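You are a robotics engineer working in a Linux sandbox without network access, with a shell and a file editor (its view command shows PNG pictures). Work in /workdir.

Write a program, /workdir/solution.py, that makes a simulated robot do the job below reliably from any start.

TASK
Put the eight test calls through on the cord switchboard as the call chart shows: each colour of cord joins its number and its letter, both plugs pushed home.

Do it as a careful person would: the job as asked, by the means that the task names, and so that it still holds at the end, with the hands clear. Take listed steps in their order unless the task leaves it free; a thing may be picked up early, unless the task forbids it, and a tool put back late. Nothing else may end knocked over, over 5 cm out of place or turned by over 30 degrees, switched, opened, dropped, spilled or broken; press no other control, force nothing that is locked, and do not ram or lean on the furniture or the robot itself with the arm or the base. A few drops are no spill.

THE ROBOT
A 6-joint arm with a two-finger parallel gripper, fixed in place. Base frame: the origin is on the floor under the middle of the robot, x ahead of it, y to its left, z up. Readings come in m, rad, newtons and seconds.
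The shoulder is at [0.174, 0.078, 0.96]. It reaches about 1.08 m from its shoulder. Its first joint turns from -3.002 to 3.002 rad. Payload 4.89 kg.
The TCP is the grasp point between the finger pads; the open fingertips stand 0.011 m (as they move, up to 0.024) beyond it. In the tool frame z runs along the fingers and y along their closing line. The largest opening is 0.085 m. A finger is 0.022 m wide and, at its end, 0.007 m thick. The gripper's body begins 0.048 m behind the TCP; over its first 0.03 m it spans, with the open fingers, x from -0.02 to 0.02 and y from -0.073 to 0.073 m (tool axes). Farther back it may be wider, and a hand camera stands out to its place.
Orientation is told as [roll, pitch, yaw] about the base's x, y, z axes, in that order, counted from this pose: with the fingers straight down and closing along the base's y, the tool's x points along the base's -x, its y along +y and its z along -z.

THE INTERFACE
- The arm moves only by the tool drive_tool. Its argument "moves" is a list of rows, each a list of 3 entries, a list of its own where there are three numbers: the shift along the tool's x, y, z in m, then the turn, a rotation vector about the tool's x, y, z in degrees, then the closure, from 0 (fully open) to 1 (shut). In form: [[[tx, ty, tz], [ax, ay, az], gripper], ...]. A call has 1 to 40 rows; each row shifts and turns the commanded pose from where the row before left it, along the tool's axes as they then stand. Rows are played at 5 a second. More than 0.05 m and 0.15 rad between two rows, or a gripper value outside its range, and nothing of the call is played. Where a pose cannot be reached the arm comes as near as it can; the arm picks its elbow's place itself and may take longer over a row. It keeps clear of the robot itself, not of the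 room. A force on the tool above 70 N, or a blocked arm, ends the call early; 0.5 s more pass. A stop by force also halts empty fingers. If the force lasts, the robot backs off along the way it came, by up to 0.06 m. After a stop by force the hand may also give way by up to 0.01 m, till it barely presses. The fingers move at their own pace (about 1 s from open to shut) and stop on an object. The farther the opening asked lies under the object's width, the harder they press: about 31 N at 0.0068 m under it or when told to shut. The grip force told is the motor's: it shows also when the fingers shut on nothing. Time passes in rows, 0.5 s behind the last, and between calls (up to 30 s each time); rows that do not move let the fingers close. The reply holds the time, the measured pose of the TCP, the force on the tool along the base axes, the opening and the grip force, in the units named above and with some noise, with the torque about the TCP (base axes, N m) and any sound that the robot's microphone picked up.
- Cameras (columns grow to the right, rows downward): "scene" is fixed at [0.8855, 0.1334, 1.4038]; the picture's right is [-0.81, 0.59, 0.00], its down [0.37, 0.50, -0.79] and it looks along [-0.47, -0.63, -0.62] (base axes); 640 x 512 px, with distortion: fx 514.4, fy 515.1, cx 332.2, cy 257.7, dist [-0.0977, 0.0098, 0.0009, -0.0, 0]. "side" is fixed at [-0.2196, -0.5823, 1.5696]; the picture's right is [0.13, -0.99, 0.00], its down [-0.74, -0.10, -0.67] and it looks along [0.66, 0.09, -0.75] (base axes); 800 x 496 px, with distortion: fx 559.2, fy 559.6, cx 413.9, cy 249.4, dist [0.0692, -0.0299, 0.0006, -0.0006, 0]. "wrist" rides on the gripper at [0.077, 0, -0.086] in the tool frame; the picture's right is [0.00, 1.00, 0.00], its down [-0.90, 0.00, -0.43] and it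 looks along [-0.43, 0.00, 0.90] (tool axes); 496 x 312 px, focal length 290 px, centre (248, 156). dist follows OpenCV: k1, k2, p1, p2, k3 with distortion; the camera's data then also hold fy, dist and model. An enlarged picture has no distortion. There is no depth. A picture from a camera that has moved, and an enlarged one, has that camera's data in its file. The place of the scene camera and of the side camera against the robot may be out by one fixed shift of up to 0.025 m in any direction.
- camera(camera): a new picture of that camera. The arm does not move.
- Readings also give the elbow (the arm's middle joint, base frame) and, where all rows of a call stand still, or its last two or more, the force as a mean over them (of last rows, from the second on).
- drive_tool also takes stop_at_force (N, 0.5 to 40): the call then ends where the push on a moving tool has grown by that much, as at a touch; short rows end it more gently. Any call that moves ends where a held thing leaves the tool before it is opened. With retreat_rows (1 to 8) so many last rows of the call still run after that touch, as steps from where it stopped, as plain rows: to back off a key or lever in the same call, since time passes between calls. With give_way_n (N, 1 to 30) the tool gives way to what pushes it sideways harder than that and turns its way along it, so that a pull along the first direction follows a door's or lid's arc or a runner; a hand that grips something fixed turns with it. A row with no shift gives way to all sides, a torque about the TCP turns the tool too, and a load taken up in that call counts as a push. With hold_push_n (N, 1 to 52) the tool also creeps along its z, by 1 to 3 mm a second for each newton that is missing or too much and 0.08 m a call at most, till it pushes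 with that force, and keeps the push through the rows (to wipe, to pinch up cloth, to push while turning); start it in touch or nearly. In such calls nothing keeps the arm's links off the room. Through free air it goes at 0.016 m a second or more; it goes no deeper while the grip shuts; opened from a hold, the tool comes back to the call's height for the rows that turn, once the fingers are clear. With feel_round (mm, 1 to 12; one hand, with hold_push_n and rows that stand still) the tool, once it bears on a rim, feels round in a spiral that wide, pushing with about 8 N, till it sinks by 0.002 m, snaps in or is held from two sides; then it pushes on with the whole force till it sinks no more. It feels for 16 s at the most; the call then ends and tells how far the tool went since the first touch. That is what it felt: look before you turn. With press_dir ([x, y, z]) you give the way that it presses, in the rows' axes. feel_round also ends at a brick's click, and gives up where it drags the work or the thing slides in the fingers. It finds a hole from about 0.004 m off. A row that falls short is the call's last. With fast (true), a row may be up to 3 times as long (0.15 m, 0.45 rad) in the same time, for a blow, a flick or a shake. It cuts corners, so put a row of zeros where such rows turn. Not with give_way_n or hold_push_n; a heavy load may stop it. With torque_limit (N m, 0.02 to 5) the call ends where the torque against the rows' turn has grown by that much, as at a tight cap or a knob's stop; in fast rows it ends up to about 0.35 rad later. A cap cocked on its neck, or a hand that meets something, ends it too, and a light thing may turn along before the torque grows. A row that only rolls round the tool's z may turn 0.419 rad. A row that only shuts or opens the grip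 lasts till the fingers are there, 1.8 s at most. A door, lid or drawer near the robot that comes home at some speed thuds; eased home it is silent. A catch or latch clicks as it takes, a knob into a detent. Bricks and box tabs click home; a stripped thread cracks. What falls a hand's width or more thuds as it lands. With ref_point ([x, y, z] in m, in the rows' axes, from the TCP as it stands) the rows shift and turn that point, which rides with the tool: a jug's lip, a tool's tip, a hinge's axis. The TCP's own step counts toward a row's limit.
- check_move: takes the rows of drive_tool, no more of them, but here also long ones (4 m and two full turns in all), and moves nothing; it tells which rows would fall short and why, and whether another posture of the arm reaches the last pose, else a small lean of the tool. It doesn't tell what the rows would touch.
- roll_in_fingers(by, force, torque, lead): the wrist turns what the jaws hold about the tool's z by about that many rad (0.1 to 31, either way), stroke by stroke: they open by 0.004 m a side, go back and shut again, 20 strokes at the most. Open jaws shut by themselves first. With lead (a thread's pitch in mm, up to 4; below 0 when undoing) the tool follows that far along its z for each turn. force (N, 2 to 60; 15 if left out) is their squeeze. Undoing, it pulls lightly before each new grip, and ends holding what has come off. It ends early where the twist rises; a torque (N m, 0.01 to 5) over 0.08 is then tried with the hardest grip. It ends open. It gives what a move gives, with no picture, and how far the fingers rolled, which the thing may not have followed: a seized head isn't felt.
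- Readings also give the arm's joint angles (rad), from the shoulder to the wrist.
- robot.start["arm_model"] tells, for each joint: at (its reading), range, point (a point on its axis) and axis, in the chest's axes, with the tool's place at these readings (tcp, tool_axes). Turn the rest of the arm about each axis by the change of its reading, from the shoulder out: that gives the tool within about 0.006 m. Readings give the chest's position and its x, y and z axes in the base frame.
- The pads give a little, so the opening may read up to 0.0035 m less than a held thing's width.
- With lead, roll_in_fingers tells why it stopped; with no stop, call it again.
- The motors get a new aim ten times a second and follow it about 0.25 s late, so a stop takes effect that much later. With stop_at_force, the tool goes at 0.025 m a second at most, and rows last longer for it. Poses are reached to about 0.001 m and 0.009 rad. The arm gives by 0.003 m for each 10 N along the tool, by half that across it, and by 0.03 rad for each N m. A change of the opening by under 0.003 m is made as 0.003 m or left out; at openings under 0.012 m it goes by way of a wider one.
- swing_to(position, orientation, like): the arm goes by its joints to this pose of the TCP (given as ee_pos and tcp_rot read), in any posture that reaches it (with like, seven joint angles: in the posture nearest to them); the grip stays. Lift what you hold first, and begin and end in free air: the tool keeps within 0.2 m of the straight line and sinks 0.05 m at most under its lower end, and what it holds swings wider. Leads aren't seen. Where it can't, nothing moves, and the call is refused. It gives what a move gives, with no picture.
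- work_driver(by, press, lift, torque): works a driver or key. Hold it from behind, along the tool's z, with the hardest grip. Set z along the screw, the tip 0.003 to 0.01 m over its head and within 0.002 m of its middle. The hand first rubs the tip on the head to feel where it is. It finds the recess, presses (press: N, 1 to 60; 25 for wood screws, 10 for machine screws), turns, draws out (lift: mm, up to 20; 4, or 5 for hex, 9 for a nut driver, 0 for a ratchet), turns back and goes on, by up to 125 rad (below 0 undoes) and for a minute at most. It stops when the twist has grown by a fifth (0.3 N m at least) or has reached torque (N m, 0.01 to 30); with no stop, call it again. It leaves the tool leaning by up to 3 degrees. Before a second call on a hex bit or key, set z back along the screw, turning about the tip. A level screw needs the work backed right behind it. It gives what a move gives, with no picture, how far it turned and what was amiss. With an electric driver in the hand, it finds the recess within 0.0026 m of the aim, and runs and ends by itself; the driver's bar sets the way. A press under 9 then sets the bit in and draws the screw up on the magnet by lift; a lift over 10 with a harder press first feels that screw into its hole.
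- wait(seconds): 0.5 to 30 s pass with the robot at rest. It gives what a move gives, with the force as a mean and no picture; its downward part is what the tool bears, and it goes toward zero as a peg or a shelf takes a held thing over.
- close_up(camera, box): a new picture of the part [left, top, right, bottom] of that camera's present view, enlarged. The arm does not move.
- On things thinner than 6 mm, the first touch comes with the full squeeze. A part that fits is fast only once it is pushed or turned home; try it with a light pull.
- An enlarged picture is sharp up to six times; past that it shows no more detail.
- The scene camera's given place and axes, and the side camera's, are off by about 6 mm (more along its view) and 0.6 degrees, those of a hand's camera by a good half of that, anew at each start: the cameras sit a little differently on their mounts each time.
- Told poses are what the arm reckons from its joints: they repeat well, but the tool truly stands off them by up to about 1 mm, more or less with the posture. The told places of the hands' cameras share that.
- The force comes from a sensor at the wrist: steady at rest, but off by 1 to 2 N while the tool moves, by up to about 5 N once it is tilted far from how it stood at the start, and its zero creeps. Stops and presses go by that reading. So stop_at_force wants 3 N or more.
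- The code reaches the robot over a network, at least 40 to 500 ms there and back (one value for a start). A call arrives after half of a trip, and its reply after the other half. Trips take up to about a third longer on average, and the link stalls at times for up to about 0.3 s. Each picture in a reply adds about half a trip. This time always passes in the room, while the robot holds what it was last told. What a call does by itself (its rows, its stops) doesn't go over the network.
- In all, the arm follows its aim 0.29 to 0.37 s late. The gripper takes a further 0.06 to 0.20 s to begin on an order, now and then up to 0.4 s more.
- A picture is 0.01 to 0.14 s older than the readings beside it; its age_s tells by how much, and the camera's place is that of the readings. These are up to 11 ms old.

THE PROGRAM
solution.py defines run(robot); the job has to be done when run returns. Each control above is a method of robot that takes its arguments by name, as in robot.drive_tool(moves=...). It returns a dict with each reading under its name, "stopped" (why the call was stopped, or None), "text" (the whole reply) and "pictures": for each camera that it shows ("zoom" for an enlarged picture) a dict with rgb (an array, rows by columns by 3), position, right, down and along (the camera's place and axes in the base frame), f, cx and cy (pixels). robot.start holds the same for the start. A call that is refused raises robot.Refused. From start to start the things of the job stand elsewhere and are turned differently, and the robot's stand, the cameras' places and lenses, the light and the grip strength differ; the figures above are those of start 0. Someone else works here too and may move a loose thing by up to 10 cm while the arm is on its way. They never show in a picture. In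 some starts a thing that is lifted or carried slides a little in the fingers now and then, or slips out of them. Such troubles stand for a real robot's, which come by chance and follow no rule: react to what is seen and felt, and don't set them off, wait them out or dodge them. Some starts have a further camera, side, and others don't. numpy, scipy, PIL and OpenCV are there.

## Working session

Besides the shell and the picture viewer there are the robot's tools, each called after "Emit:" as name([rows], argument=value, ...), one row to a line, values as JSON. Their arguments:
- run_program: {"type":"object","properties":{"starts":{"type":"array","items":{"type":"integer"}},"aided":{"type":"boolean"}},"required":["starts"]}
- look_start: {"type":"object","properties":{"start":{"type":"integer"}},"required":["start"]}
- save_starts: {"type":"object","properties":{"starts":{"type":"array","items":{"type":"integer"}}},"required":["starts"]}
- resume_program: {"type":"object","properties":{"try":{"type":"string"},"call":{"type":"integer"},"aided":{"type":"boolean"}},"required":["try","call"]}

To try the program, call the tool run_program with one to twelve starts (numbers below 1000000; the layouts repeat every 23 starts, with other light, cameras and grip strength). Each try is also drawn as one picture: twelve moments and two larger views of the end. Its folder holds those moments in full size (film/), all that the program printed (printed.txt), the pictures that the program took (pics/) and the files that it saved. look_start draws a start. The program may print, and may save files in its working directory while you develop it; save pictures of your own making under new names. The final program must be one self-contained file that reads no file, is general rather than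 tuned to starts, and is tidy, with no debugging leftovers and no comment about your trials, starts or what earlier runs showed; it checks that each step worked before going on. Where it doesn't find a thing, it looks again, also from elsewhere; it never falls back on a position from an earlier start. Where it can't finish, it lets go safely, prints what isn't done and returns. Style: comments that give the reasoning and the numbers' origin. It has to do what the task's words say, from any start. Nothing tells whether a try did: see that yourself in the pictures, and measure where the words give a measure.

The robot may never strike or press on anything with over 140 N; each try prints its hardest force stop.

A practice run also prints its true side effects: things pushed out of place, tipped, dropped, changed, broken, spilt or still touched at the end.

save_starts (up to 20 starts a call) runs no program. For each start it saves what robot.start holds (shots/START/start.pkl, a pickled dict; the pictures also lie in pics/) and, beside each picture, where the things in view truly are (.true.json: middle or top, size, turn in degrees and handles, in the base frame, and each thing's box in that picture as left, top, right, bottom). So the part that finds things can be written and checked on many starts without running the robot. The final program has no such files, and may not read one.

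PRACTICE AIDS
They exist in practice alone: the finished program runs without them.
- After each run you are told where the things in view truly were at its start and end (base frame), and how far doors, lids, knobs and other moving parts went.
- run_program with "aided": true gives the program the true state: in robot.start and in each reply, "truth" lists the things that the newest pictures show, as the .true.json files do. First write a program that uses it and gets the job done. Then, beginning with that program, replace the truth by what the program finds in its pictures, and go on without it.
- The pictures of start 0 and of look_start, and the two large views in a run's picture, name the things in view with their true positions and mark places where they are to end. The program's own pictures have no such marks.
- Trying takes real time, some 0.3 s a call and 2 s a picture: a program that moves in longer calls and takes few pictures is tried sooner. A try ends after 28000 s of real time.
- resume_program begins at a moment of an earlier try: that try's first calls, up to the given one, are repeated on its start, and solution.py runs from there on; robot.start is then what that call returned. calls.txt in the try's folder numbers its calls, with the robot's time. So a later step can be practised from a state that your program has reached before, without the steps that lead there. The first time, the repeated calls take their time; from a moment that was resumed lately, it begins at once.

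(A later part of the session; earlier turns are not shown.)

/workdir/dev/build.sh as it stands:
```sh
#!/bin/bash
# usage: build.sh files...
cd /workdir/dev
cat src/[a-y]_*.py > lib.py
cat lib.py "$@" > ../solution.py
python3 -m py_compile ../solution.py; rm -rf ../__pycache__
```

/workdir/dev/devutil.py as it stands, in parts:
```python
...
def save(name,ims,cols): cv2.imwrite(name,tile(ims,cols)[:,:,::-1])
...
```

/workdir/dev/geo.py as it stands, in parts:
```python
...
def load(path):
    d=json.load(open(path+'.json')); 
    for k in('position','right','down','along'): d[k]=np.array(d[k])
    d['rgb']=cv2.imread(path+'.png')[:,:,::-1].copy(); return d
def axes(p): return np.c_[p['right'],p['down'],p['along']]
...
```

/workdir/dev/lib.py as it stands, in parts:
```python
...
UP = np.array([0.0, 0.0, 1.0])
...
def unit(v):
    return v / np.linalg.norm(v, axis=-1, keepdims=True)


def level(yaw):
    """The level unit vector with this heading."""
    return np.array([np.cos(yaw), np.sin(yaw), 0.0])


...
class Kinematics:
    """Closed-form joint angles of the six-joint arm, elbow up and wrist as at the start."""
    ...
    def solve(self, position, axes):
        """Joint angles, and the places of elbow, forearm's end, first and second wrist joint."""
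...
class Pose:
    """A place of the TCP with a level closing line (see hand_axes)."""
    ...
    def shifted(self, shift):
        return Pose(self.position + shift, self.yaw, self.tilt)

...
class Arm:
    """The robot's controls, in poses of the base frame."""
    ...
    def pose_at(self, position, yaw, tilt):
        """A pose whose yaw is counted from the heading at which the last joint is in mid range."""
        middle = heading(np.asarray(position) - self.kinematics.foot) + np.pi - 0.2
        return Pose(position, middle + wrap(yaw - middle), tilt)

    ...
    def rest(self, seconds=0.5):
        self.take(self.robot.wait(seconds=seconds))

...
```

```bash
cd /workdir/dev; cat > t20.py <<'EOF'
from devutil import *
import re, collections
out,st=pickle.load(open('../runs/016_start36/body.pkl','rb'))
K=Kinematics(st); print(K.foot,K.upper,K.fore,K.offset,K.knuckle,K.hand)
C=collections.Counter(); D=[]
for n,way,t in out:
    m=re.search(r'row (\d+): ([^;]*); short by ([\d.]+) m and ([\d.]+)',t)
    if not m: C['ok']+=1; continue
    r=int(m[1]); C[(m[2],r<=n)]+=1
    if r>n:
        P=Pose(*way[r]); Q=Pose(*way[r-1]); P=P.shifted(unit(Q.position-P.position)*float(m[3]))
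        s=K.solve(P.position,P.axes)
        if s is None: C['none']+=1; continue
        D.append((m[2],P,s,float(m[3]),float(m[4])))
print(C)
pickle.dump([(d[0],d[1].position,d[1].yaw,d[1].tilt) for d in D],open('bound.pkl','wb'))
np.set_printoptions(precision=2)
B=[d for d in D if 'body' in d[0]]
B.sort(key=lambda d:d[2][0][2])
for d in B[::6]:
    a,j=d[2]; print(a,'r',np.hypot(*(j-K.foot)[1:,:2].T),'z',j[1:,2],'tcp %.2f %.2f'%(np.hypot(*(d[1].position-K.foot)[:2]),d[1].position[2]),'%.0f'%np.degrees(d[1].tilt),d[3])
EOF
python3 t20.py
```

```text
[0.06   0.     0.9602] 0.42505234899227995 0.39206033888093944 0.133951675876913 0.10002372503477734 0.2420131
Counter({("the arm would meet the robot's body", False): 208, ("the arm would meet the robot's body", True): 158, 'ok': 121, 'none': 73, ("the arm can't take that pose from this posture", False): 11, ('joint 1 at its end (1 is at the shoulder)', False): 2})
[-2.06  0.75  0.75  0.89  1.38  0.26] r [0.68 0.69 0.77] z [1.3  1.3  1.24] tcp 0.65 1.05 37 0.011
[-1.81  0.08  1.15  1.25  1.36 -1.46] r [0.4  0.42 0.52] z [1.52 1.52 1.52] tcp 0.54 1.28 -12 0.02
[-2.1   0.79  1.26  1.56  1.54  0.05] r [0.65 0.66 0.75] z [1.08 1.08 1.03] tcp 0.64 0.82 28 0.021
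[-1.6  -0.17  1.43  0.77  1.13  0.69] r [0.3  0.33 0.41] z [1.5  1.5  1.45] tcp 0.37 1.26 37 0.013
[-1.86 -0.11  1.49  1.57  1.67  0.5 ] r [0.34 0.37 0.46] z [1.45 1.45 1.47] tcp 0.49 1.24 -12 0.014
[-1.85 -0.16  1.55  1.91  1.68  0.18] r [0.32 0.34 0.43] z [1.45 1.45 1.5 ] tcp 0.54 1.29 -31 0.015
[-1.67 -0.29  1.63  1.38  1.85  1.41] r [0.26 0.29 0.38] z [1.46 1.46 1.46] tcp 0.38 1.23 -16 0.016
[-1.89 -0.2   1.68  1.4   1.8   1.89] r [0.31 0.33 0.43] z [1.41 1.41 1.41] tcp 0.40 1.17 -14 0.016
[-1.53 -0.46  1.74  1.16  1.74 -0.97] r [0.18 0.23 0.31] z [1.46 1.46 1.44] tcp 0.27 1.21 12 0.013
[-1.86 -0.25  1.77  1.91  1.64  0.16] r [0.29 0.32 0.4 ] z [1.39 1.39 1.43] tcp 0.49 1.20 -22 0.006
[-1.93 -0.15  1.82  2.    2.1   0.98] r [0.33 0.35 0.44] z [1.34 1.34 1.37] tcp 0.49 1.17 -35 0.009
[-1.92 -0.16  1.89  2.56  1.76  0.17] r [0.32 0.35 0.41] z [1.31 1.31 1.39] tcp 0.57 1.23 -48 0.01
[-2.    0.08  2.03  2.32  0.94 -1.23] r [0.37 0.39 0.49] z [1.18 1.18 1.2 ] tcp 0.58 1.01 -38 0.02
[-2.    0.11  2.13  2.04  0.72 -1.84] r [0.35 0.38 0.47] z [1.14 1.14 1.12] tcp 0.53 0.96 -50 0.005
[-1.95  0.04  2.22  1.73  1.11 -2.49] r [0.32 0.35 0.43] z [1.14 1.14 1.09] tcp 0.38 0.90 -39 0.004
[-1.92  0.03  2.27  2.31  1.5   1.78] r [0.31 0.33 0.43] z [1.13 1.13 1.13] tcp 0.44 0.89 4 0.016
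[-1.88  0.02  2.32  2.12  1.4   0.65] r [0.29 0.32 0.41] z [1.11 1.11 1.09] tcp 0.38 0.86 16 0.018
[-1.89  0.07  2.36  1.89  1.12  0.64] r [0.29 0.32 0.4 ] z [1.09 1.09 1.04] tcp 0.35 0.85 39 0.015
[-1.87  0.08  2.42  2.4   1.63 -0.52] r [0.27 0.3  0.39] z [1.07 1.07 1.06] tcp 0.36 0.82 7 0.005
[-1.89  0.38  2.49  3.32  1.74  0.33] r [0.26 0.3  0.38] z [0.98 0.98 1.02] tcp 0.47 0.81 -27 0.007
[-1.67  0.46  2.55  2.67  2.39  2.01] r [0.24 0.28 0.36] z [0.95 0.95 0.92] tcp 0.29 0.77 -50 0.006
[-1.9   0.09  2.65  2.09  1.06  0.57] r [0.19 0.23 0.3 ] z [1.02 1.02 0.96] tcp 0.29 0.79 46 0.01
[-1.62  0.32  2.77  3.21  2.12  1.34] r [0.16 0.21 0.29] z [0.97 0.97 0.98] tcp 0.28 0.78 -32 0.02
[-1.48  0.11  2.77  3.37  1.03 -0.78] r [0.15 0.2  0.27] z [1.   1.   1.05] tcp 0.42 0.87 -41 0.02
[-1.6   0.13  2.78  3.02  1.68 -2.36] r [0.14 0.2  0.28] z [1.   1.   1.01] tcp 0.29 0.77 9 0.01
```

```bash
cd /workdir/dev; cat > t21.py <<'EOF'
from devutil import *
import re, collections
import matplotlib; matplotlib.use('Agg'); import matplotlib.pyplot as plt
out,st=pickle.load(open('../runs/016_start36/body.pkl','rb'))
K=Kinematics(st)
good=[];bad=[]
for n,way,t in out:
    m=re.search(r'row (\d+): ([^;]*); short by ([\d.]+) m and ([\d.]+)',t)
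    r=int(m[1]) if m else len(way)
    for k in range(1,min(r+1,len(way))):
        P=Pose(*way[k]); s=K.solve(P.position,P.axes)
        if s is None: continue
        if k<r: good.append(np.r_[s[0],s[1].ravel(),P.position,P.axes.ravel()])
        elif 'body' in m[2]: bad.append(np.r_[s[0],s[1].ravel(),P.position,P.axes.ravel()])
good=np.array(good);bad=np.array(bad); np.savez('gb.npz',good=good,bad=bad)
f,ax=plt.subplots(2,3,figsize=(16,10))
for a,(i,j,n) in zip(ax.ravel(),[(0,1,'q1 q2'),(6,7,'elbow xy'),(9,10,'fore xy'),(0,2,'q1 q3'),(9,11,'fore xz'),(2,3,'q3 q4')]):
    a.plot(good[:,i],good[:,j],'g.',ms=2); a.plot(bad[:,i],bad[:,j],'r.',ms=4); a.set_title(n); a.grid()
plt.tight_layout(); plt.savefig('m0.png',dpi=80)
EOF
python3 t21.py
```

```text
Traceback (most recent call last):
  File "/workdir/dev/t21.py", line 3, in <module>
    import matplotlib; matplotlib.use('Agg'); import matplotlib.pyplot as plt
    ^^^^^^^^^^^^^^^^^
ModuleNotFoundError: No module named 'matplotlib'
```

View /workdir/dev/m0.png

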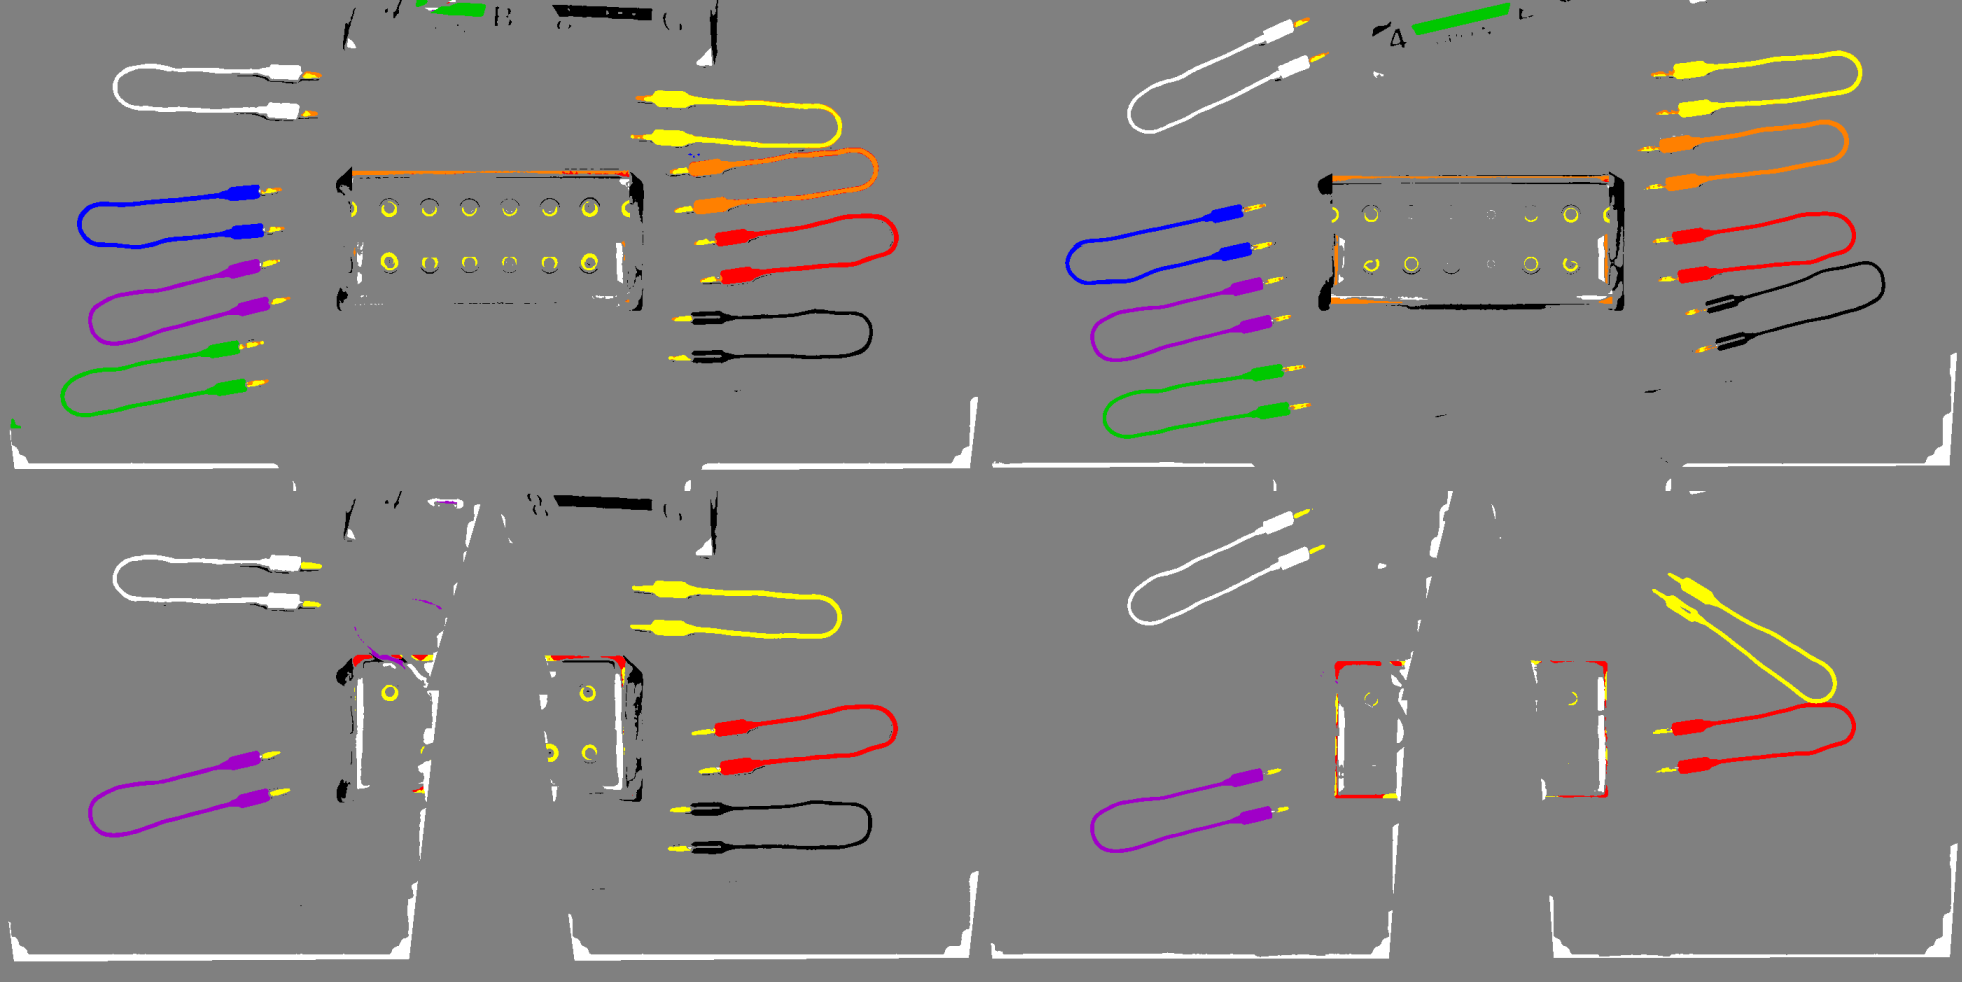

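```bash
cd /workdir/dev; cat >> devutil.py <<'EOF'
def scatter(sets,title,W=420):
    im=np.full((W,W,3),255,np.uint8); A=np.vstack([s for s,_ in sets]); lo,hi=A.min(0),A.max(0)
    for s,c in sets:
        for p in s:
            q=(p-lo)/(hi-lo)*(W-40)+20; cv2.circle(im,(int(q[0]),int(W-q[1])),1,c,-1)
    cv2.putText(im,'%s x %.2f..%.2f y %.2f..%.2f'%(title,lo[0],hi[0],lo[1],hi[1]),(3,14),0,0.45,(0,0,0),1); return im
EOF
sed -i '/matplotlib/d; /^f,ax/,$d' t21.py; cat >> t21.py <<'EOF'
save('m0.png',[scatter([(good[:,[i,j]],(0,180,0)),(bad[:,[i,j]],(255,0,0))],n) for i,j,n in [(0,1,'q1 q2'),(6,7,'elbow xy'),(9,10,'fore xy'),(0,2,'q1 q3'),(9,11,'fore xz'),(2,3,'q3 q4')]],3)
EOF
python3 t21.py
```

```text
(no output)
```

View /workdir/dev/m0.png

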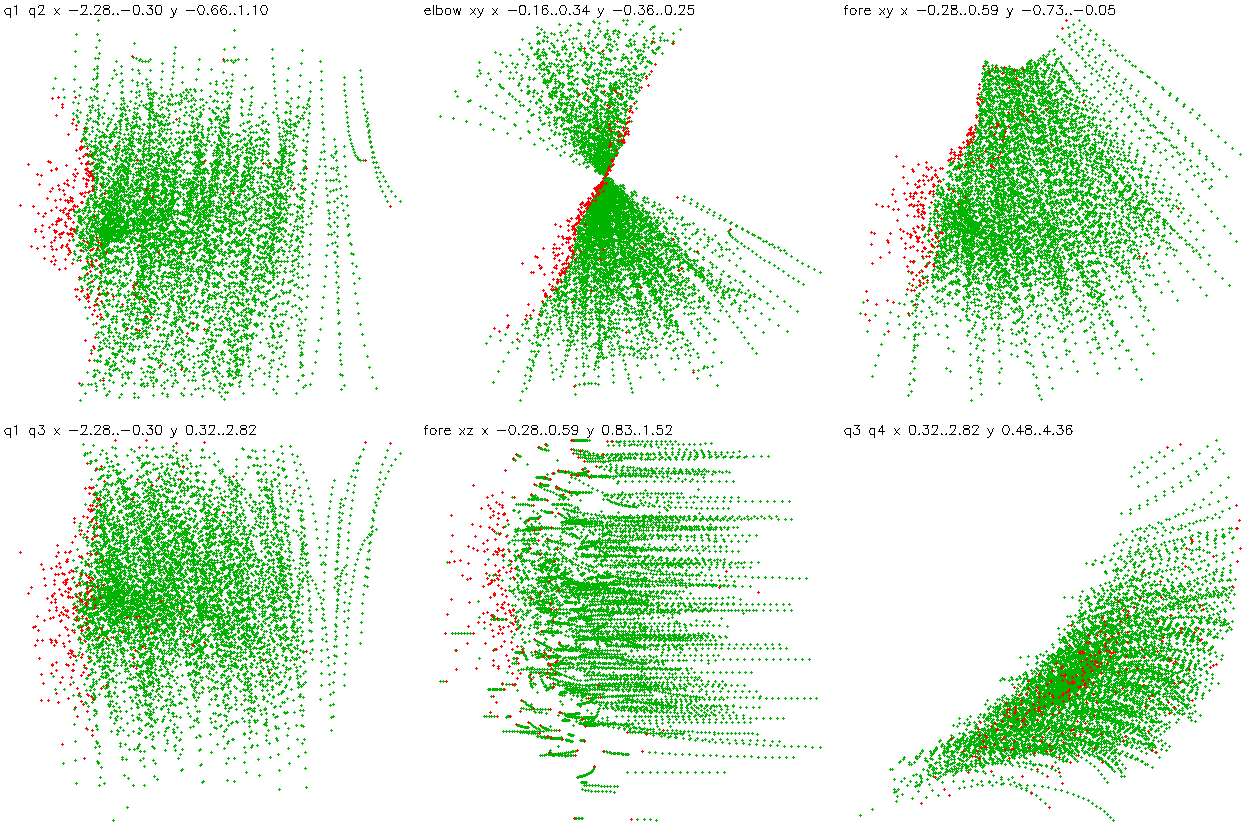

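```bash
cd /workdir/dev; python3 - <<'EOF'
from devutil import *
ims=[]
for s in (0,2,4,5,8,13):
    st=pickle.load(open(f'../shots/{s}/start.pkl','rb'))
    for n,p in st['pictures'].items():
        if n!='wrist':
            print(s,n,np.round(p['position'],2),st['joint angles'][0])
            if n=='scene': ims.append(cv2.resize(np.uint8(p['rgb']),(480,360)))
save('m0.png',ims,3)
for r in ('014_start27','014_start31','014_start36'):
    st=pickle.load(open(f'../runs/{r}/start.pkl','rb')); print(r,{n:np.round(p['position'],2) for n,p in st['pictures'].items()},st['joint angles'][0],st['chest position'])
EOF
```

```text
0 scene [0.89 0.13 1.4 ] -0.974
0 side [-0.22 -0.58  1.57] -0.974
2 scene [-0.   -0.82  1.64] -0.578
2 side [-0.46 -1.2   2.11] -0.578
4 scene [-0.   -0.87  1.62] -0.431
4 side [-0.58 -0.89  2.19] -0.431
5 scene [0.74 0.04 1.59] -1.365
5 side [-0.31 -0.45  1.45] -1.365
8 scene [0.57 0.13 1.5 ] -1.328
8 side [-0.59 -0.59  1.72] -1.328
13 scene [-0.59 -0.38  1.8 ] -1.107
13 side [ 0.57 -0.04  1.66] -1.107
014_start27 {'scene': array([0.39, 0.36, 1.4 ]), 'wrist': array([ 0.51, -0.28,  1.09]), 'side': array([-0.07, -0.89,  1.56])} -0.717 [0.0001, -0.0, 0.96]
014_start31 {'scene': array([-0.17, -0.5 ,  1.65]), 'wrist': array([ 0.5 , -0.17,  1.14]), 'side': array([-0.61, -0.5 ,  2.26])} -0.562 [0.0001, -0.0001, 0.9601]
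014_start36 {'scene': array([0.6 , 0.2 , 1.42]), 'wrist': array([ 0.05, -0.53,  1.12]), 'side': array([-0.76, -0.49,  1.61])} -1.688 [0.0, 0.0, 0.9602]
```

View /workdir/dev/m0.png

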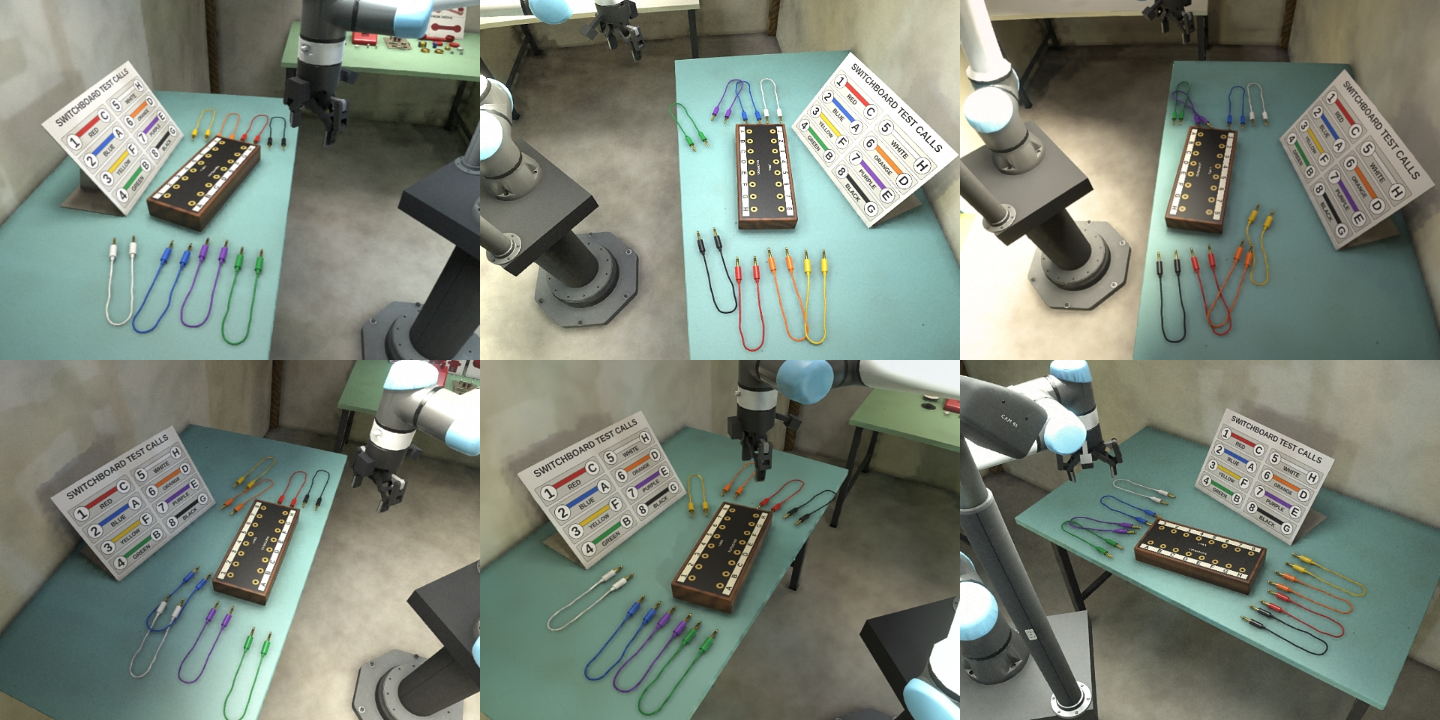

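```bash
cd /workdir/dev; cat > t22.py <<'EOF'
from devutil import *
d=np.load('gb.npz'); good,bad=d['good'],d['bad']
def segd(p,a,b):
    t=np.clip(np.sum((p-a)*(b-a),-1)/np.maximum(np.sum((b-a)**2,-1),1e-9),0,1); return np.linalg.norm(p-a-t[:,None]*(b-a),axis=1)
def gaps(X,p):
    e,f=X[:,6:8],X[:,9:11]
    return np.column_stack([np.linalg.norm(e-p,axis=1),segd(p,e,f),np.linalg.norm(f-p,axis=1)])
best=[]
for px in np.arange(-0.25,0,0.005):
  for py in np.arange(-0.3,0,0.005):
    p=np.array([px,py]); G=gaps(good,p).min(0); B=gaps(bad,p)
    best.append((((B<G).any(1)).sum(),px,py,G))
best.sort(key=lambda b:-b[0]); print(len(bad)); [print(b) for b in best[:5]]
p=np.array(best[0][1:3]); G=best[0][3]; B=gaps(bad,p); rest=bad[~(B<G+0.004).any(1)]
np.set_printoptions(precision=2)
print(len(rest))
for r in rest[np.argsort(rest[:,2])]: print(r[:6],r[6:9],r[9:12],r[18:21],gaps(r[None],p)[0]-G)
EOF
python3 t22.py | head -80
```

```text
288
(np.int64(169), np.float64(-0.1499999999999999), np.float64(-0.0849999999999998), array([0.1708, 0.1552, 0.1624]))
(np.int64(168), np.float64(-0.15499999999999992), np.float64(-0.0849999999999998), array([0.1754, 0.1598, 0.1672]))
(np.int64(168), np.float64(-0.1449999999999999), np.float64(-0.0849999999999998), array([0.1662, 0.1507, 0.1576]))
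(np.int64(167), np.float64(-0.1399999999999999), np.float64(-0.0899999999999998), array([0.1597, 0.1441, 0.1513]))
(np.int64(166), np.float64(-0.1349999999999999), np.float64(-0.0899999999999998), array([0.1551, 0.1395, 0.1466]))
104
[-1.94  0.6   0.73  0.65  0.82 -2.44] [-0.03 -0.22  1.31] [-0.17 -0.58  1.4 ] [ 0.12 -0.66  1.2 ] [0.01 0.03 0.33]
[-2.06  0.71  0.82  0.91  1.38  0.26] [-0.07 -0.25  1.28] [-0.25 -0.59  1.3 ] [-0.07 -0.63  1.05] [0.01 0.02 0.35]
[-1.93  0.51  1.04  0.97  0.81 -2.33] [-0.01 -0.19  1.33] [-0.15 -0.56  1.34] [ 0.14 -0.66  1.14] [0.   0.02 0.31]
[-1.99  0.75  1.06  1.14  1.11 -2.63] [-0.06 -0.26  1.27] [-0.21 -0.61  1.18] [ 0.03 -0.66  0.95] [0.03 0.05 0.37]
[-2.08  0.74  1.1   1.19  1.28  0.36] [-0.08 -0.25  1.27] [-0.27 -0.58  1.17] [-0.06 -0.63  0.92] [0.01 0.02 0.35]
[-1.85  0.06  1.18  0.98  1.11  1.02] [ 0.05 -0.03  1.38] [-0.05 -0.38  1.51] [ 0.17 -0.49  1.27] [0.04 0.02 0.15]
[-1.83  0.03  1.2   1.25  1.36 -1.47] [ 0.06 -0.01  1.39] [-0.04 -0.37  1.52] [ 0.11 -0.52  1.28] [0.05 0.03 0.14]
[-2.06  0.7   1.26  1.31  1.06  0.57] [-0.07 -0.24  1.29] [-0.24 -0.56  1.14] [ 0.01 -0.64  0.91] [0.01 0.02 0.32]
[-0.98  0.44  1.29  1.62  2.69  1.7 ] [ 0.16 -0.15  1.35] [ 0.38 -0.47  1.28] [ 0.36 -0.59  1.17] [0.15 0.16 0.49]
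[-2.01  0.62  1.3   1.11  1.91 -0.3 ] [-0.04 -0.22  1.31] [-0.2  -0.56  1.17] [-0.11 -0.49  0.94] [0.   0.02 0.31]
[-1.67 -0.12  1.32  1.21  1.55 -1.33] [0.07 0.05 1.38] [ 0.03 -0.31  1.52] [ 0.16 -0.43  1.28] [0.08 0.04 0.13]
[-1.69 -0.12  1.33  1.22  1.53 -1.23] [0.07 0.05 1.38] [ 0.02 -0.31  1.52] [ 0.15 -0.43  1.28] [0.09 0.04 0.12]
[-1.01  0.44  1.37  1.75  2.66  1.64] [ 0.16 -0.15  1.34] [ 0.36 -0.47  1.25] [ 0.34 -0.6   1.13] [0.14 0.16 0.48]
[-1.69 -0.13  1.38  1.43  1.27 -1.02] [0.07 0.06 1.38] [ 0.02 -0.31  1.51] [ 0.21 -0.48  1.3 ] [0.09 0.04 0.12]
[-0.79  0.42  1.43  1.9   2.65  1.51] [ 0.18 -0.12  1.35] [ 0.45 -0.39  1.24] [ 0.47 -0.52  1.14] [0.16 0.18 0.51]
[-1.68 -0.17  1.43  1.22  1.28 -1.71] [0.07 0.07 1.38] [ 0.03 -0.3   1.5 ] [ 0.22 -0.41  1.26] [0.1  0.04 0.12]
[-1.63 -0.2   1.45  0.76  1.14  0.67] [0.06 0.08 1.38] [ 0.04 -0.29  1.5 ] [ 0.28 -0.28  1.26] [0.1  0.05 0.12]
[-1.64 -0.18  1.46  1.32  1.45 -1.21] [0.07 0.08 1.38] [ 0.04 -0.3   1.49] [ 0.19 -0.42  1.26] [0.1  0.05 0.12]
[-1.38 -0.3   1.47  1.16  1.57  0.8 ] [0.04 0.12 1.37] [ 0.11 -0.23  1.52] [ 0.26 -0.3   1.28] [0.11 0.07 0.13]
[-1.32 -0.33  1.48  1.    1.07  1.25] [0.03 0.13 1.36] [ 0.12 -0.21  1.52] [ 0.37 -0.21  1.3 ] [0.11 0.07 0.13]
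[-1.82 -0.16  1.52  1.29  1.58 -0.12] [0.08 0.06 1.38] [-0.02 -0.31  1.46] [ 0.09 -0.42  1.21] [0.1  0.03 0.09]
[-1.79 -0.18  1.52  1.32  1.39  1.46] [0.08 0.07 1.38] [-0.01 -0.3   1.47] [ 0.15 -0.43  1.23] [0.11 0.03 0.09]
[-1.87 -0.14  1.52  1.56  1.67  0.49] [0.08 0.06 1.38] [-0.04 -0.31  1.45] [ 0.03 -0.48  1.24] [0.1  0.02 0.09]
[-1.6  -0.28  1.55  1.19  1.61 -0.42] [0.06 0.12 1.37] [ 0.05 -0.26  1.48] [ 0.18 -0.34  1.23] [0.12 0.05 0.11]
[-1.74 -0.21  1.55  0.93  1.12  0.78] [0.08 0.09 1.38] [ 0.01 -0.29  1.47] [ 0.24 -0.33  1.23] [0.11 0.04 0.09]
[-1.41 -0.35  1.56  1.42  1.5  -0.33] [0.04 0.14 1.36] [ 0.1  -0.22  1.5 ] [ 0.27 -0.34  1.28] [0.12 0.07 0.12]
[-1.96 -0.15  1.56  0.61  0.72 -2.51] [0.08 0.06 1.38] [-0.06 -0.3   1.44] [ 0.25 -0.38  1.26] [0.1  0.01 0.07]
[-1.86 -0.2   1.58  1.9   1.67  0.17] [0.08 0.08 1.38] [-0.02 -0.29  1.45] [ 0.02 -0.52  1.29] [0.12 0.02 0.08]
[-1.92 -0.18  1.58  1.03  1.41  0.37] [0.09 0.07 1.38] [-0.05 -0.29  1.44] [ 0.11 -0.36  1.18] [0.11 0.01 0.07]
[-1.62 -0.27  1.58  1.56  1.97 -2.14] [0.07 0.11 1.37] [ 0.05 -0.27  1.47] [ 0.08 -0.42  1.28] [0.12 0.05 0.11]
[-1.56 -0.33  1.63  0.97  2.35 -1.11] [0.06 0.14 1.36] [ 0.06 -0.24  1.47] [ 0.03 -0.28  1.27] [0.13 0.06 0.1 ]
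[-1.72 -0.32  1.65  0.86  0.67 -2.15] [0.08 0.13 1.36] [ 0.02 -0.24  1.46] [ 0.34 -0.31  1.28] [0.15 0.04 0.07]
[-1.68 -0.33  1.65  1.37  1.85  1.4 ] [0.07 0.14 1.36] [ 0.03 -0.24  1.46] [ 0.09 -0.36  1.23] [0.14 0.04 0.08]
[-1.66 -0.33  1.66  1.28  1.52  0.82] [0.07 0.14 1.36] [ 0.04 -0.24  1.46] [ 0.18 -0.34  1.21] [0.14 0.05 0.08]
[-1.95 -0.15  1.66  1.69  1.71  0.64] [0.08 0.06 1.38] [-0.06 -0.3   1.4 ] [-0.02 -0.47  1.19] [0.1  0.01 0.07]
[-1.98  0.59  1.7   2.27  1.56  0.26] [-0.04 -0.22  1.31] [-0.15 -0.49  1.05] [-0.07 -0.63  0.81] [0.   0.02 0.24]
[-1.44 -0.51  1.71  1.07  1.43 -2.31] [0.03 0.21 1.33] [ 0.08 -0.15  1.48] [ 0.26 -0.2   1.23] [0.17 0.06 0.08]
[-1.89 -0.24  1.71  1.4   1.8   1.88] [0.09 0.1  1.37] [-0.03 -0.27  1.41] [ 0.02 -0.38  1.17] [0.13 0.02 0.06]
[-2.    0.64  1.71  2.47  1.93 -1.89] [-0.05 -0.23  1.3 ] [-0.16 -0.48  1.02] [-0.17 -0.62  0.81] [0.01 0.02 0.24]
[-1.89 -0.37  1.73  1.35  1.17 -1.61] [0.11 0.14 1.36] [-0.01 -0.22  1.44] [ 0.17 -0.38  1.21] [0.17 0.02 0.03]
[-1.94 -0.18  1.75  1.49  1.54  0.4 ] [0.09 0.07 1.38] [-0.05 -0.29  1.38] [ 0.05 -0.42  1.13] [0.11 0.01 0.07]
[-1.55 -0.5   1.75  1.15  1.74 -0.99] [0.06 0.2  1.33] [ 0.06 -0.17  1.45] [ 0.16 -0.24  1.21] [0.18 0.06 0.07]
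[-1.89 -0.42  1.77  1.36  1.57 -1.04] [0.11 0.16 1.35] [-0.01 -0.2   1.43] [ 0.09 -0.34  1.19] [0.19 0.02 0.02]
[-1.86 -0.26  1.78  1.9   1.63  0.16] [0.09 0.11 1.37] [-0.02 -0.27  1.39] [ 0.04 -0.48  1.2 ] [0.14 0.02 0.06]
[-1.99  0.62  1.79  2.18  1.79 -0.76] [-0.04 -0.22  1.31] [-0.15 -0.46  1.02] [-0.09 -0.54  0.76] [0.01 0.02 0.22]
[-1.97 -0.19  1.81  1.68  1.67  1.02] [0.09 0.07 1.38] [-0.06 -0.29  1.36] [-0.   -0.44  1.12] [0.12 0.01 0.06]
[-1.93 -0.2   1.81  1.4   1.54  0.14] [0.09 0.08 1.38] [-0.05 -0.29  1.36] [ 0.07 -0.38  1.1 ] [0.12 0.01 0.07]
[-1.93 -0.17  1.84  2.    2.1   0.98] [0.09 0.07 1.38] [-0.05 -0.3   1.34] [-0.1  -0.45  1.17] [0.11 0.01 0.07]
[-1.87 -0.27  1.86  1.77  1.97 -2.01] [0.09 0.11 1.37] [-0.02 -0.27  1.36] [-0.03 -0.41  1.16] [0.14 0.02 0.06]
[-1.85 -0.57  1.86  1.22  1.62 -0.61] [0.12 0.22 1.32] [ 0.02 -0.14  1.43] [ 0.11 -0.25  1.18] [0.24 0.02 0.02]
[-1.9  -0.26  1.91  1.36  1.22 -2.29] [0.1  0.1  1.37] [-0.03 -0.27  1.34] [ 0.16 -0.37  1.1 ] [0.14 0.02 0.05]
[-1.92 -0.18  1.92  2.56  1.75  0.17] [0.09 0.07 1.38] [-0.05 -0.29  1.31] [-0.05 -0.55  1.23] [0.11 0.01 0.07]
[-1.92 -0.47  1.92  1.07  1.11 -2.29] [0.13 0.18 1.34] [-0.01 -0.18  1.39] [ 0.22 -0.28  1.15] [0.21 0.01 0.01]
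[-1.86 -0.27  2.02  1.99  1.66  0.36] [0.09 0.11 1.37] [-0.02 -0.26  1.3 ] [ 0.05 -0.44  1.09] [0.14 0.02 0.06]
[-1.97 -0.09  2.05  1.29  0.6  -2.34] [0.07 0.03 1.38] [-0.07 -0.3   1.23] [ 0.24 -0.42  1.06] [0.08 0.   0.07]
[-1.91 -0.44  2.07  1.33  0.77  1.17] [0.12 0.17 1.34] [-0.01 -0.2   1.32] [ 0.26 -0.34  1.13] [0.2  0.01 0.02]
[-1.88 -0.21  2.07  2.02  1.61  0.25] [0.09 0.09 1.38] [-0.03 -0.27  1.26] [ 0.05 -0.44  1.04] [0.12 0.02 0.06]
[-1.93 -0.14  2.07  2.15  1.84  0.87] [0.08 0.06 1.38] [-0.05 -0.29  1.24] [-0.04 -0.45  1.04] [0.1  0.01 0.06]
[-1.89 -0.22  2.19  1.85  1.65 -0.64] [0.09 0.09 1.37] [-0.02 -0.26  1.22] [ 0.06 -0.36  0.97] [0.12 0.02 0.05]
[-1.88 -0.18  2.19  2.15  1.76 -2.22] [0.08 0.07 1.38] [-0.02 -0.26  1.21] [ 0.02 -0.42  0.99] [0.11 0.02 0.06]
[-1.97 -0.01  2.2   1.64  0.87 -2.33] [0.06 0.   1.39] [-0.06 -0.29  1.16] [ 0.21 -0.39  0.95] [0.06 0.01 0.06]
[-1.93 -0.07  2.22  1.39  1.62 -0.05] [0.07 0.03 1.38] [-0.04 -0.28  1.17] [ 0.1  -0.24  0.93] [0.08 0.01 0.06]
[-1.96  0.03  2.23  1.73  1.11 -2.5 ] [ 0.05 -0.01  1.39] [-0.06 -0.29  1.14] [ 0.17 -0.36  0.9 ] [0.05 0.01 0.06]
[-1.86 -0.17  2.24  1.75  1.41 -2.69] [0.08 0.07 1.38] [-0.02 -0.26  1.19] [ 0.14 -0.33  0.93] [0.11 0.02 0.06]
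[-1.9  -0.41  2.24  1.19  1.34  0.29] [0.11 0.16 1.35] [-0.01 -0.2   1.25] [ 0.19 -0.2   1.  ] [0.19 0.02 0.02]
[-1.88 -0.3   2.27  1.18  1.51  0.06] [0.1  0.12 1.37] [-0.01 -0.22  1.21] [ 0.16 -0.17  0.97] [0.15 0.02 0.03]
[-1.91 -0.01  2.28  2.51  0.92 -1.18] [0.06 0.01 1.39] [-0.04 -0.28  1.13] [ 0.18 -0.51  0.97] [0.06 0.01 0.06]
[-1.93 -0.01  2.31  2.31  1.5   1.77] [0.06 0.01 1.39] [-0.04 -0.27  1.13] [ 0.06 -0.42  0.89] [0.06 0.01 0.05]
[-1.95  0.08  2.32  2.35  0.55 -1.63] [ 0.05 -0.03  1.38] [-0.05 -0.28  1.09] [ 0.23 -0.49  0.96] [0.03 0.01 0.05]
[-1.22  0.92  2.34  4.29  1.13 -0.25] [ 0.18 -0.32  1.22] [ 0.16 -0.27  0.83] [ 0.46 -0.42  0.8 ] [0.23 0.21 0.2 ]
[-1.91 -0.06  2.35  1.68  1.68 -0.15] [0.07 0.02 1.38] [-0.03 -0.25  1.13] [ 0.09 -0.24  0.87] [0.07 0.01 0.04]
[-1.9  -0.11  2.35  1.57  0.7  -2.38] [0.07 0.04 1.38] [-0.03 -0.25  1.14] [ 0.28 -0.33  0.95] [0.09 0.02 0.04]
[-1.9   0.04  2.36  2.12  1.39 -2.58] [ 0.05 -0.02  1.38] [-0.03 -0.27  1.1 ] [ 0.12 -0.35  0.84] [0.05 0.02 0.05]
```

```bash
cd /workdir/dev; cat > t22.py <<'EOF'
from devutil import *
from scipy.optimize import minimize
d=np.load('gb.npz'); good,bad=d['good'],d['bad']
bad=bad[(bad[:,4]<2.55)&(bad[:,11]>0.88)]
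def segd(p,a,b):
    t=np.clip(np.sum((p-a)*(b-a),-1)/np.maximum(np.sum((b-a)**2,-1),1e-9),0,1); return np.linalg.norm(p-a-t[:,None]*(b-a),axis=1)
def gaps(X,p):
    e,f=X[:,6:9],X[:,9:12]
    return np.column_stack([segd(p[:2],e[:,:2],f[:,:2])-p[2],segd(p[3:6],e,f)-p[6]])
def loss(p): return np.sum(np.maximum(0,0.002-gaps(good,p).min(1))**2)*0.3+np.sum(np.maximum(0,gaps(bad,p).min(1)+0.002)**2)
best=None; rnd=np.random.default_rng(0)
for k in range(12):
    r=minimize(loss,np.array([-0.1,-0.13,0.1,-0.05,-0.15,1.6,0.15])+rnd.normal(size=7)*0.03,method='Nelder-Mead',options=dict(maxiter=2500,xatol=1e-4,fatol=1e-8))
    if best is None or r.fun<best.fun: best=r
p=best.x; print(p,best.fun)
g=gaps(good,p).min(1); b=gaps(bad,p).min(1)
print('good pct',np.percentile(g,[0,0.3,1,3])); print('bad pct',np.percentile(b,[100,97,90,50]))
np.set_printoptions(precision=2)
for r in bad[np.argsort(-b)[:12]]: print(r[:6],r[6:9],r[9:12],r[18:21],gaps(r[None],p)[0]*100)
print(good[:,4].max(),np.sort(d['bad'][:,4])[-8:],good[:,11].min())
EOF
python3 t22.py | head -80
```

```text
[-0.1651 -0.0876  0.1835  0.2165  0.0581  1.4892  0.1802] 0.030707024362462403
good pct [-0.0228 -0.0123 -0.0085 -0.003 ]
bad pct [ 0.082   0.0224  0.004  -0.0089]
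[-1.32  0.45  2.8   3.46  2.32 -1.88] [ 0.11 -0.18  1.34] [ 0.1  -0.14  0.95] [ 0.1  -0.28  0.8 ] [ 8.2  11.95]
[-1.17  0.3   2.58  2.64  2.25  1.95] [ 0.11 -0.12  1.37] [ 0.15 -0.21  0.99] [ 0.15 -0.26  0.78] [9.21 5.78]
[-1.67  0.45  2.56  2.67  2.39  2.02] [ 0.04 -0.18  1.34] [ 0.04 -0.24  0.95] [-0.01 -0.27  0.77] [ 4.48 15.26]
[-1.59  0.28  2.52  2.4   2.04 -0.82] [ 0.06 -0.12  1.37] [ 0.06 -0.25  1.  ] [ 0.08 -0.26  0.76] [4.14 8.59]
[-1.62  0.32  2.82  3.26  2.12  1.34] [ 0.05 -0.13  1.36] [ 0.05 -0.13  0.97] [ 0.06 -0.26  0.78] [ 3.95 10.12]
[-0.85  0.32  2.49  2.02  2.4   2.51] [ 0.15 -0.1   1.36] [ 0.23 -0.2   0.99] [ 0.17 -0.19  0.81] [13.16  3.41]
[-1.66  0.06  2.77  2.87  1.92 -1.69] [ 0.06 -0.02  1.38] [ 0.05 -0.14  1.01] [ 0.09 -0.26  0.79] [3.32 2.69]
[-0.48  0.45  2.8   3.12  2.36 -1.38] [ 0.23 -0.09  1.34] [ 0.19 -0.06  0.95] [ 0.24 -0.13  0.77] [16.74  2.55]
[-1.99  0.75  1.06  1.14  1.11 -2.63] [-0.06 -0.26  1.27] [-0.21 -0.61  1.18] [ 0.03 -0.66  0.95] [ 2.27 29.42]
[-1.43 -0.19  2.64  2.06  1.67 -0.23] [0.05 0.08 1.38] [ 0.08 -0.17  1.07] [ 0.19 -0.15  0.81] [5.17 2.21]
[-1.56  0.03  2.57  2.33  1.84 -0.77] [ 0.06 -0.01  1.39] [ 0.06 -0.22  1.05] [ 0.13 -0.25  0.8 ] [4.25 2.01]
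[-1.44  0.03  2.56  2.32  1.93 -0.91] [ 0.06 -0.01  1.39] [ 0.09 -0.22  1.05] [ 0.14 -0.25  0.81] [5.09 1.88]
2.5978249136774414 [2.36 2.39 2.4  2.49 2.57 2.65 2.66 2.69] 0.8271159728189751
```

```bash
cd /workdir/dev; python3 - <<'EOF'
s=open('t22.py').read()
s=s.replace("bad=bad[(bad[:,4]<2.55)&(bad[:,11]>0.88)]","keep=lambda X:X[(X[:,4]<2.55)&(X[:,11]>0.88)&(np.hypot(X[:,18]-0.06,X[:,19])>0.3)&(X[:,2]<2.7)]\nbad,good=keep(bad),keep(good)")
s=s.replace("np.array([-0.1,-0.13,0.1,-0.05,-0.15,1.6,0.15])+rnd.normal(size=7)*0.03","np.array([-0.12,-0.11,0.14,-0.05,-0.2,1.6,0.15])+rnd.normal(size=7)*0.02")
open('t22.py','w').write(s)
EOF
python3 t22.py | head -80
```

```text
[-0.1961 -0.0811  0.2127 -0.0083 -0.0427  1.4659  0.0833] 0.005266716580507126
good pct [-0.0139 -0.0098 -0.0055  0.0018]
bad pct [ 0.0165  0.008   0.0029 -0.0112]
[-1.99  0.75  1.06  1.14  1.11 -2.63] [-0.06 -0.26  1.27] [-0.21 -0.61  1.18] [ 0.03 -0.66  0.95] [ 1.65 21.4 ]
[-1.86 -0.27  2.02  1.99  1.66  0.36] [0.09 0.11 1.37] [-0.02 -0.26  1.3 ] [ 0.05 -0.44  1.09] [1.02 5.35]
[-1.86  0.33  2.64  3.18  1.78  0.79] [ 0.02 -0.13  1.36] [ 0.   -0.2   0.98] [ 0.04 -0.36  0.76] [1.   5.81]
[-1.86 -0.07  2.39  2.1   1.47  0.4 ] [0.07 0.03 1.38] [-0.01 -0.25  1.12] [ 0.13 -0.33  0.86] [0.99 4.79]
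[-1.86 -0.26  1.78  1.9   1.63  0.16] [0.09 0.11 1.37] [-0.02 -0.27  1.39] [ 0.04 -0.48  1.2 ] [0.92 1.79]
[-1.86 -0.17  2.24  1.75  1.41 -2.69] [0.08 0.07 1.38] [-0.02 -0.26  1.19] [ 0.14 -0.33  0.93] [0.91 6.54]
[-1.87 -0.03  2.44  2.44  1.95 -1.66] [0.06 0.01 1.39] [-0.01 -0.24  1.1 ] [-0.   -0.35  0.87] [0.87 3.9 ]
[-1.94  0.6   0.73  0.65  0.82 -2.44] [-0.03 -0.22  1.31] [-0.17 -0.58  1.4 ] [ 0.12 -0.66  1.2 ] [ 0.84 15.66]
[-1.87  0.07  2.43  2.4   1.63 -0.53] [ 0.05 -0.03  1.38] [-0.02 -0.25  1.07] [ 0.07 -0.36  0.82] [0.79 1.85]
[-1.87 -0.27  1.86  1.77  1.97 -2.01] [0.09 0.11 1.37] [-0.02 -0.27  1.36] [-0.03 -0.41  1.16] [0.74 2.88]
[-1.88  0.05  2.43  1.88  1.27  0.42] [ 0.05 -0.02  1.38] [-0.02 -0.25  1.08] [ 0.19 -0.27  0.83] [0.73 2.16]
[-1.88 -0.18  2.19  2.15  1.76 -2.22] [0.08 0.07 1.38] [-0.02 -0.26  1.21] [ 0.02 -0.42  0.99] [0.71 6.44]
2.5488965391596627 [2.36 2.39 2.4  2.49 2.57 2.65 2.66 2.69] 0.8802271058198922
```

```bash
cd /workdir/dev; cat > t22.py <<'EOF'
from devutil import *
from scipy.optimize import minimize
d=np.load('gb.npz'); good,bad=d['good'],d['bad']
keep=lambda X:X[(X[:,4]<2.55)&(X[:,11]>0.88)&(np.hypot(X[:,18]-0.06,X[:,19])>0.3)&(X[:,2]<2.7)]
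bad,good=keep(bad),keep(good)
def segd(p,a,b):
    t=np.clip(np.sum((p-a)*(b-a),-1)/np.maximum(np.sum((b-a)**2,-1),1e-9),0,1); return np.linalg.norm(p-a-t[:,None]*(b-a),axis=1)
def gaps(X,p):
    e,f=X[:,6:9],X[:,9:12]; n=np.linalg.norm
    return np.column_stack([segd(p[:2],e[:,:2],f[:,:2])-p[2],n(e[:,:2]-p[:2],axis=1)-p[3],n(f[:,:2]-p[:2],axis=1)-p[4],n(f-p[5:8],axis=1)-p[8]])
def loss(p): return np.sum(np.maximum(0,0.001-gaps(good,p).min(1))**2)+np.sum(np.maximum(0,gaps(bad,p).min(1)+0.001)**2)
best=None; rnd=np.random.default_rng(0)
for k in range(10):
    r=minimize(loss,np.array([-0.12,-0.12,0.1,0.12,0.13,-0.05,-0.2,1.6,0.2])+rnd.normal(size=9)*0.015,method='Powell',options=dict(maxiter=4000,xtol=1e-4,ftol=1e-6))
    if best is None or r.fun<best.fun: best=r
p=best.x; print(p,best.fun)
g=gaps(good,p).min(1); b=gaps(bad,p).min(1)
print('good pct',np.percentile(g,[0,0.3,1,3])); print('bad pct',np.percentile(b,[100,97,90,50]))
np.set_printoptions(precision=2)
for r in bad[np.argsort(-b)[:8]]: print(r[:6],r[6:9],r[9:12],r[18:21],gaps(r[None],p)[0]*100)
print(np.bincount(gaps(bad,p).argmin(1)))
EOF
python3 t22.py | head -80
```

```text
[-0.1693 -0.0826  0.1821  0.1916 -4.0654 -0.1293 -0.1447  1.7074  0.314 ] 0.005750215019530761
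good pct [-0.0093 -0.0046 -0.0013  0.004 ]
bad pct [ 0.0212  0.0119  0.0051 -0.0091]
[-1.99  0.75  1.06  1.14  1.11 -2.63] [-0.06 -0.26  1.27] [-0.21 -0.61  1.18] [ 0.03 -0.66  0.95] [  3.06   2.12 459.63  39.43]
[-1.86 -0.27  2.02  1.99  1.66  0.36] [0.09 0.11 1.37] [-0.02 -0.26  1.3 ] [ 0.05 -0.44  1.09] [  1.46  13.38 429.94  12.37]
[-1.86 -0.07  2.39  2.1   1.47  0.4 ] [0.07 0.03 1.38] [-0.01 -0.25  1.12] [ 0.13 -0.33  0.86] [  1.43   6.97 429.21  29.77]
[-1.86 -0.26  1.78  1.9   1.63  0.16] [0.09 0.11 1.37] [-0.02 -0.27  1.39] [ 0.04 -0.48  1.2 ] [  1.37  12.99 430.41   4.3 ]
[-1.86 -0.17  2.24  1.75  1.41 -2.69] [0.08 0.07 1.38] [-0.02 -0.26  1.19] [ 0.14 -0.33  0.93] [  1.36   9.95 429.91  22.77]
[-1.87 -0.03  2.44  2.44  1.95 -1.66] [0.06 0.01 1.39] [-0.01 -0.24  1.1 ] [-0.   -0.35  0.87] [  1.32   6.09 428.67  31.63]
[-1.87  0.07  2.43  2.4   1.63 -0.53] [ 0.05 -0.03  1.38] [-0.02 -0.25  1.07] [ 0.07 -0.36  0.82] [  1.24   3.5  429.3   34.21]
[-1.87 -0.27  1.86  1.77  1.97 -2.01] [0.09 0.11 1.37] [-0.02 -0.27  1.36] [-0.03 -0.41  1.16] [  1.19  13.25 430.03   6.69]
[140  93   0  24]
```

```bash
cd /workdir/dev; cat > exp6.py <<'EOF'

import pickle,re
def run(robot):
    arm=Arm(robot); K=arm.kinematics; out={}
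    def pose(q1,r,z):
        o,s=level(q1),level(q1+np.pi/2)
        w=np.append(K.foot[:2],z)+(r+K.knuckle)*o+K.offset*s
        return arm.pose_at(w-K.hand*UP,q1+np.pi,0)
    for z in (0.9,1.0,1.1,1.2,1.3,1.35,1.4,1.45,1.5,1.55):
        line=[]
        for r in (0.2,0.25,0.3,0.35,0.4,0.45,0.5,0.55,0.6,0.65,0.7,0.75):
            P=pose(-1.1,r,z); s=K.solve(P.position,P.axes)
            if s is None or s[0][2]<0.2: line.append('  -  '); continue
            way=[arm.pose,pose(-1.3,0.45,1.25),P]; qs=[0,0,-1.1]
            for q in [*np.arange(-1.2,-1.75,-0.1),*np.arange(-1.78,-2.25,-0.015)]: way.append(pose(q,r,z)); qs.append(q)
            rows=[[(a.axes.T@(b.position-a.position)).tolist(),Rotation.from_matrix(a.axes.T@b.axes).as_rotvec(degrees=True).tolist(),0.5] for a,b in zip(way,way[1:])]
            t=robot.check_move(moves=rows[:40])['text']; m=re.search(r'\(row (\d+): ([^;]*)',t)
            line.append('%5.2f'%qs[int(m[1])-1] if m else ' ok  ')
        print(z,*line)
EOF
./build.sh exp6.py
```

```text
(no output)
```

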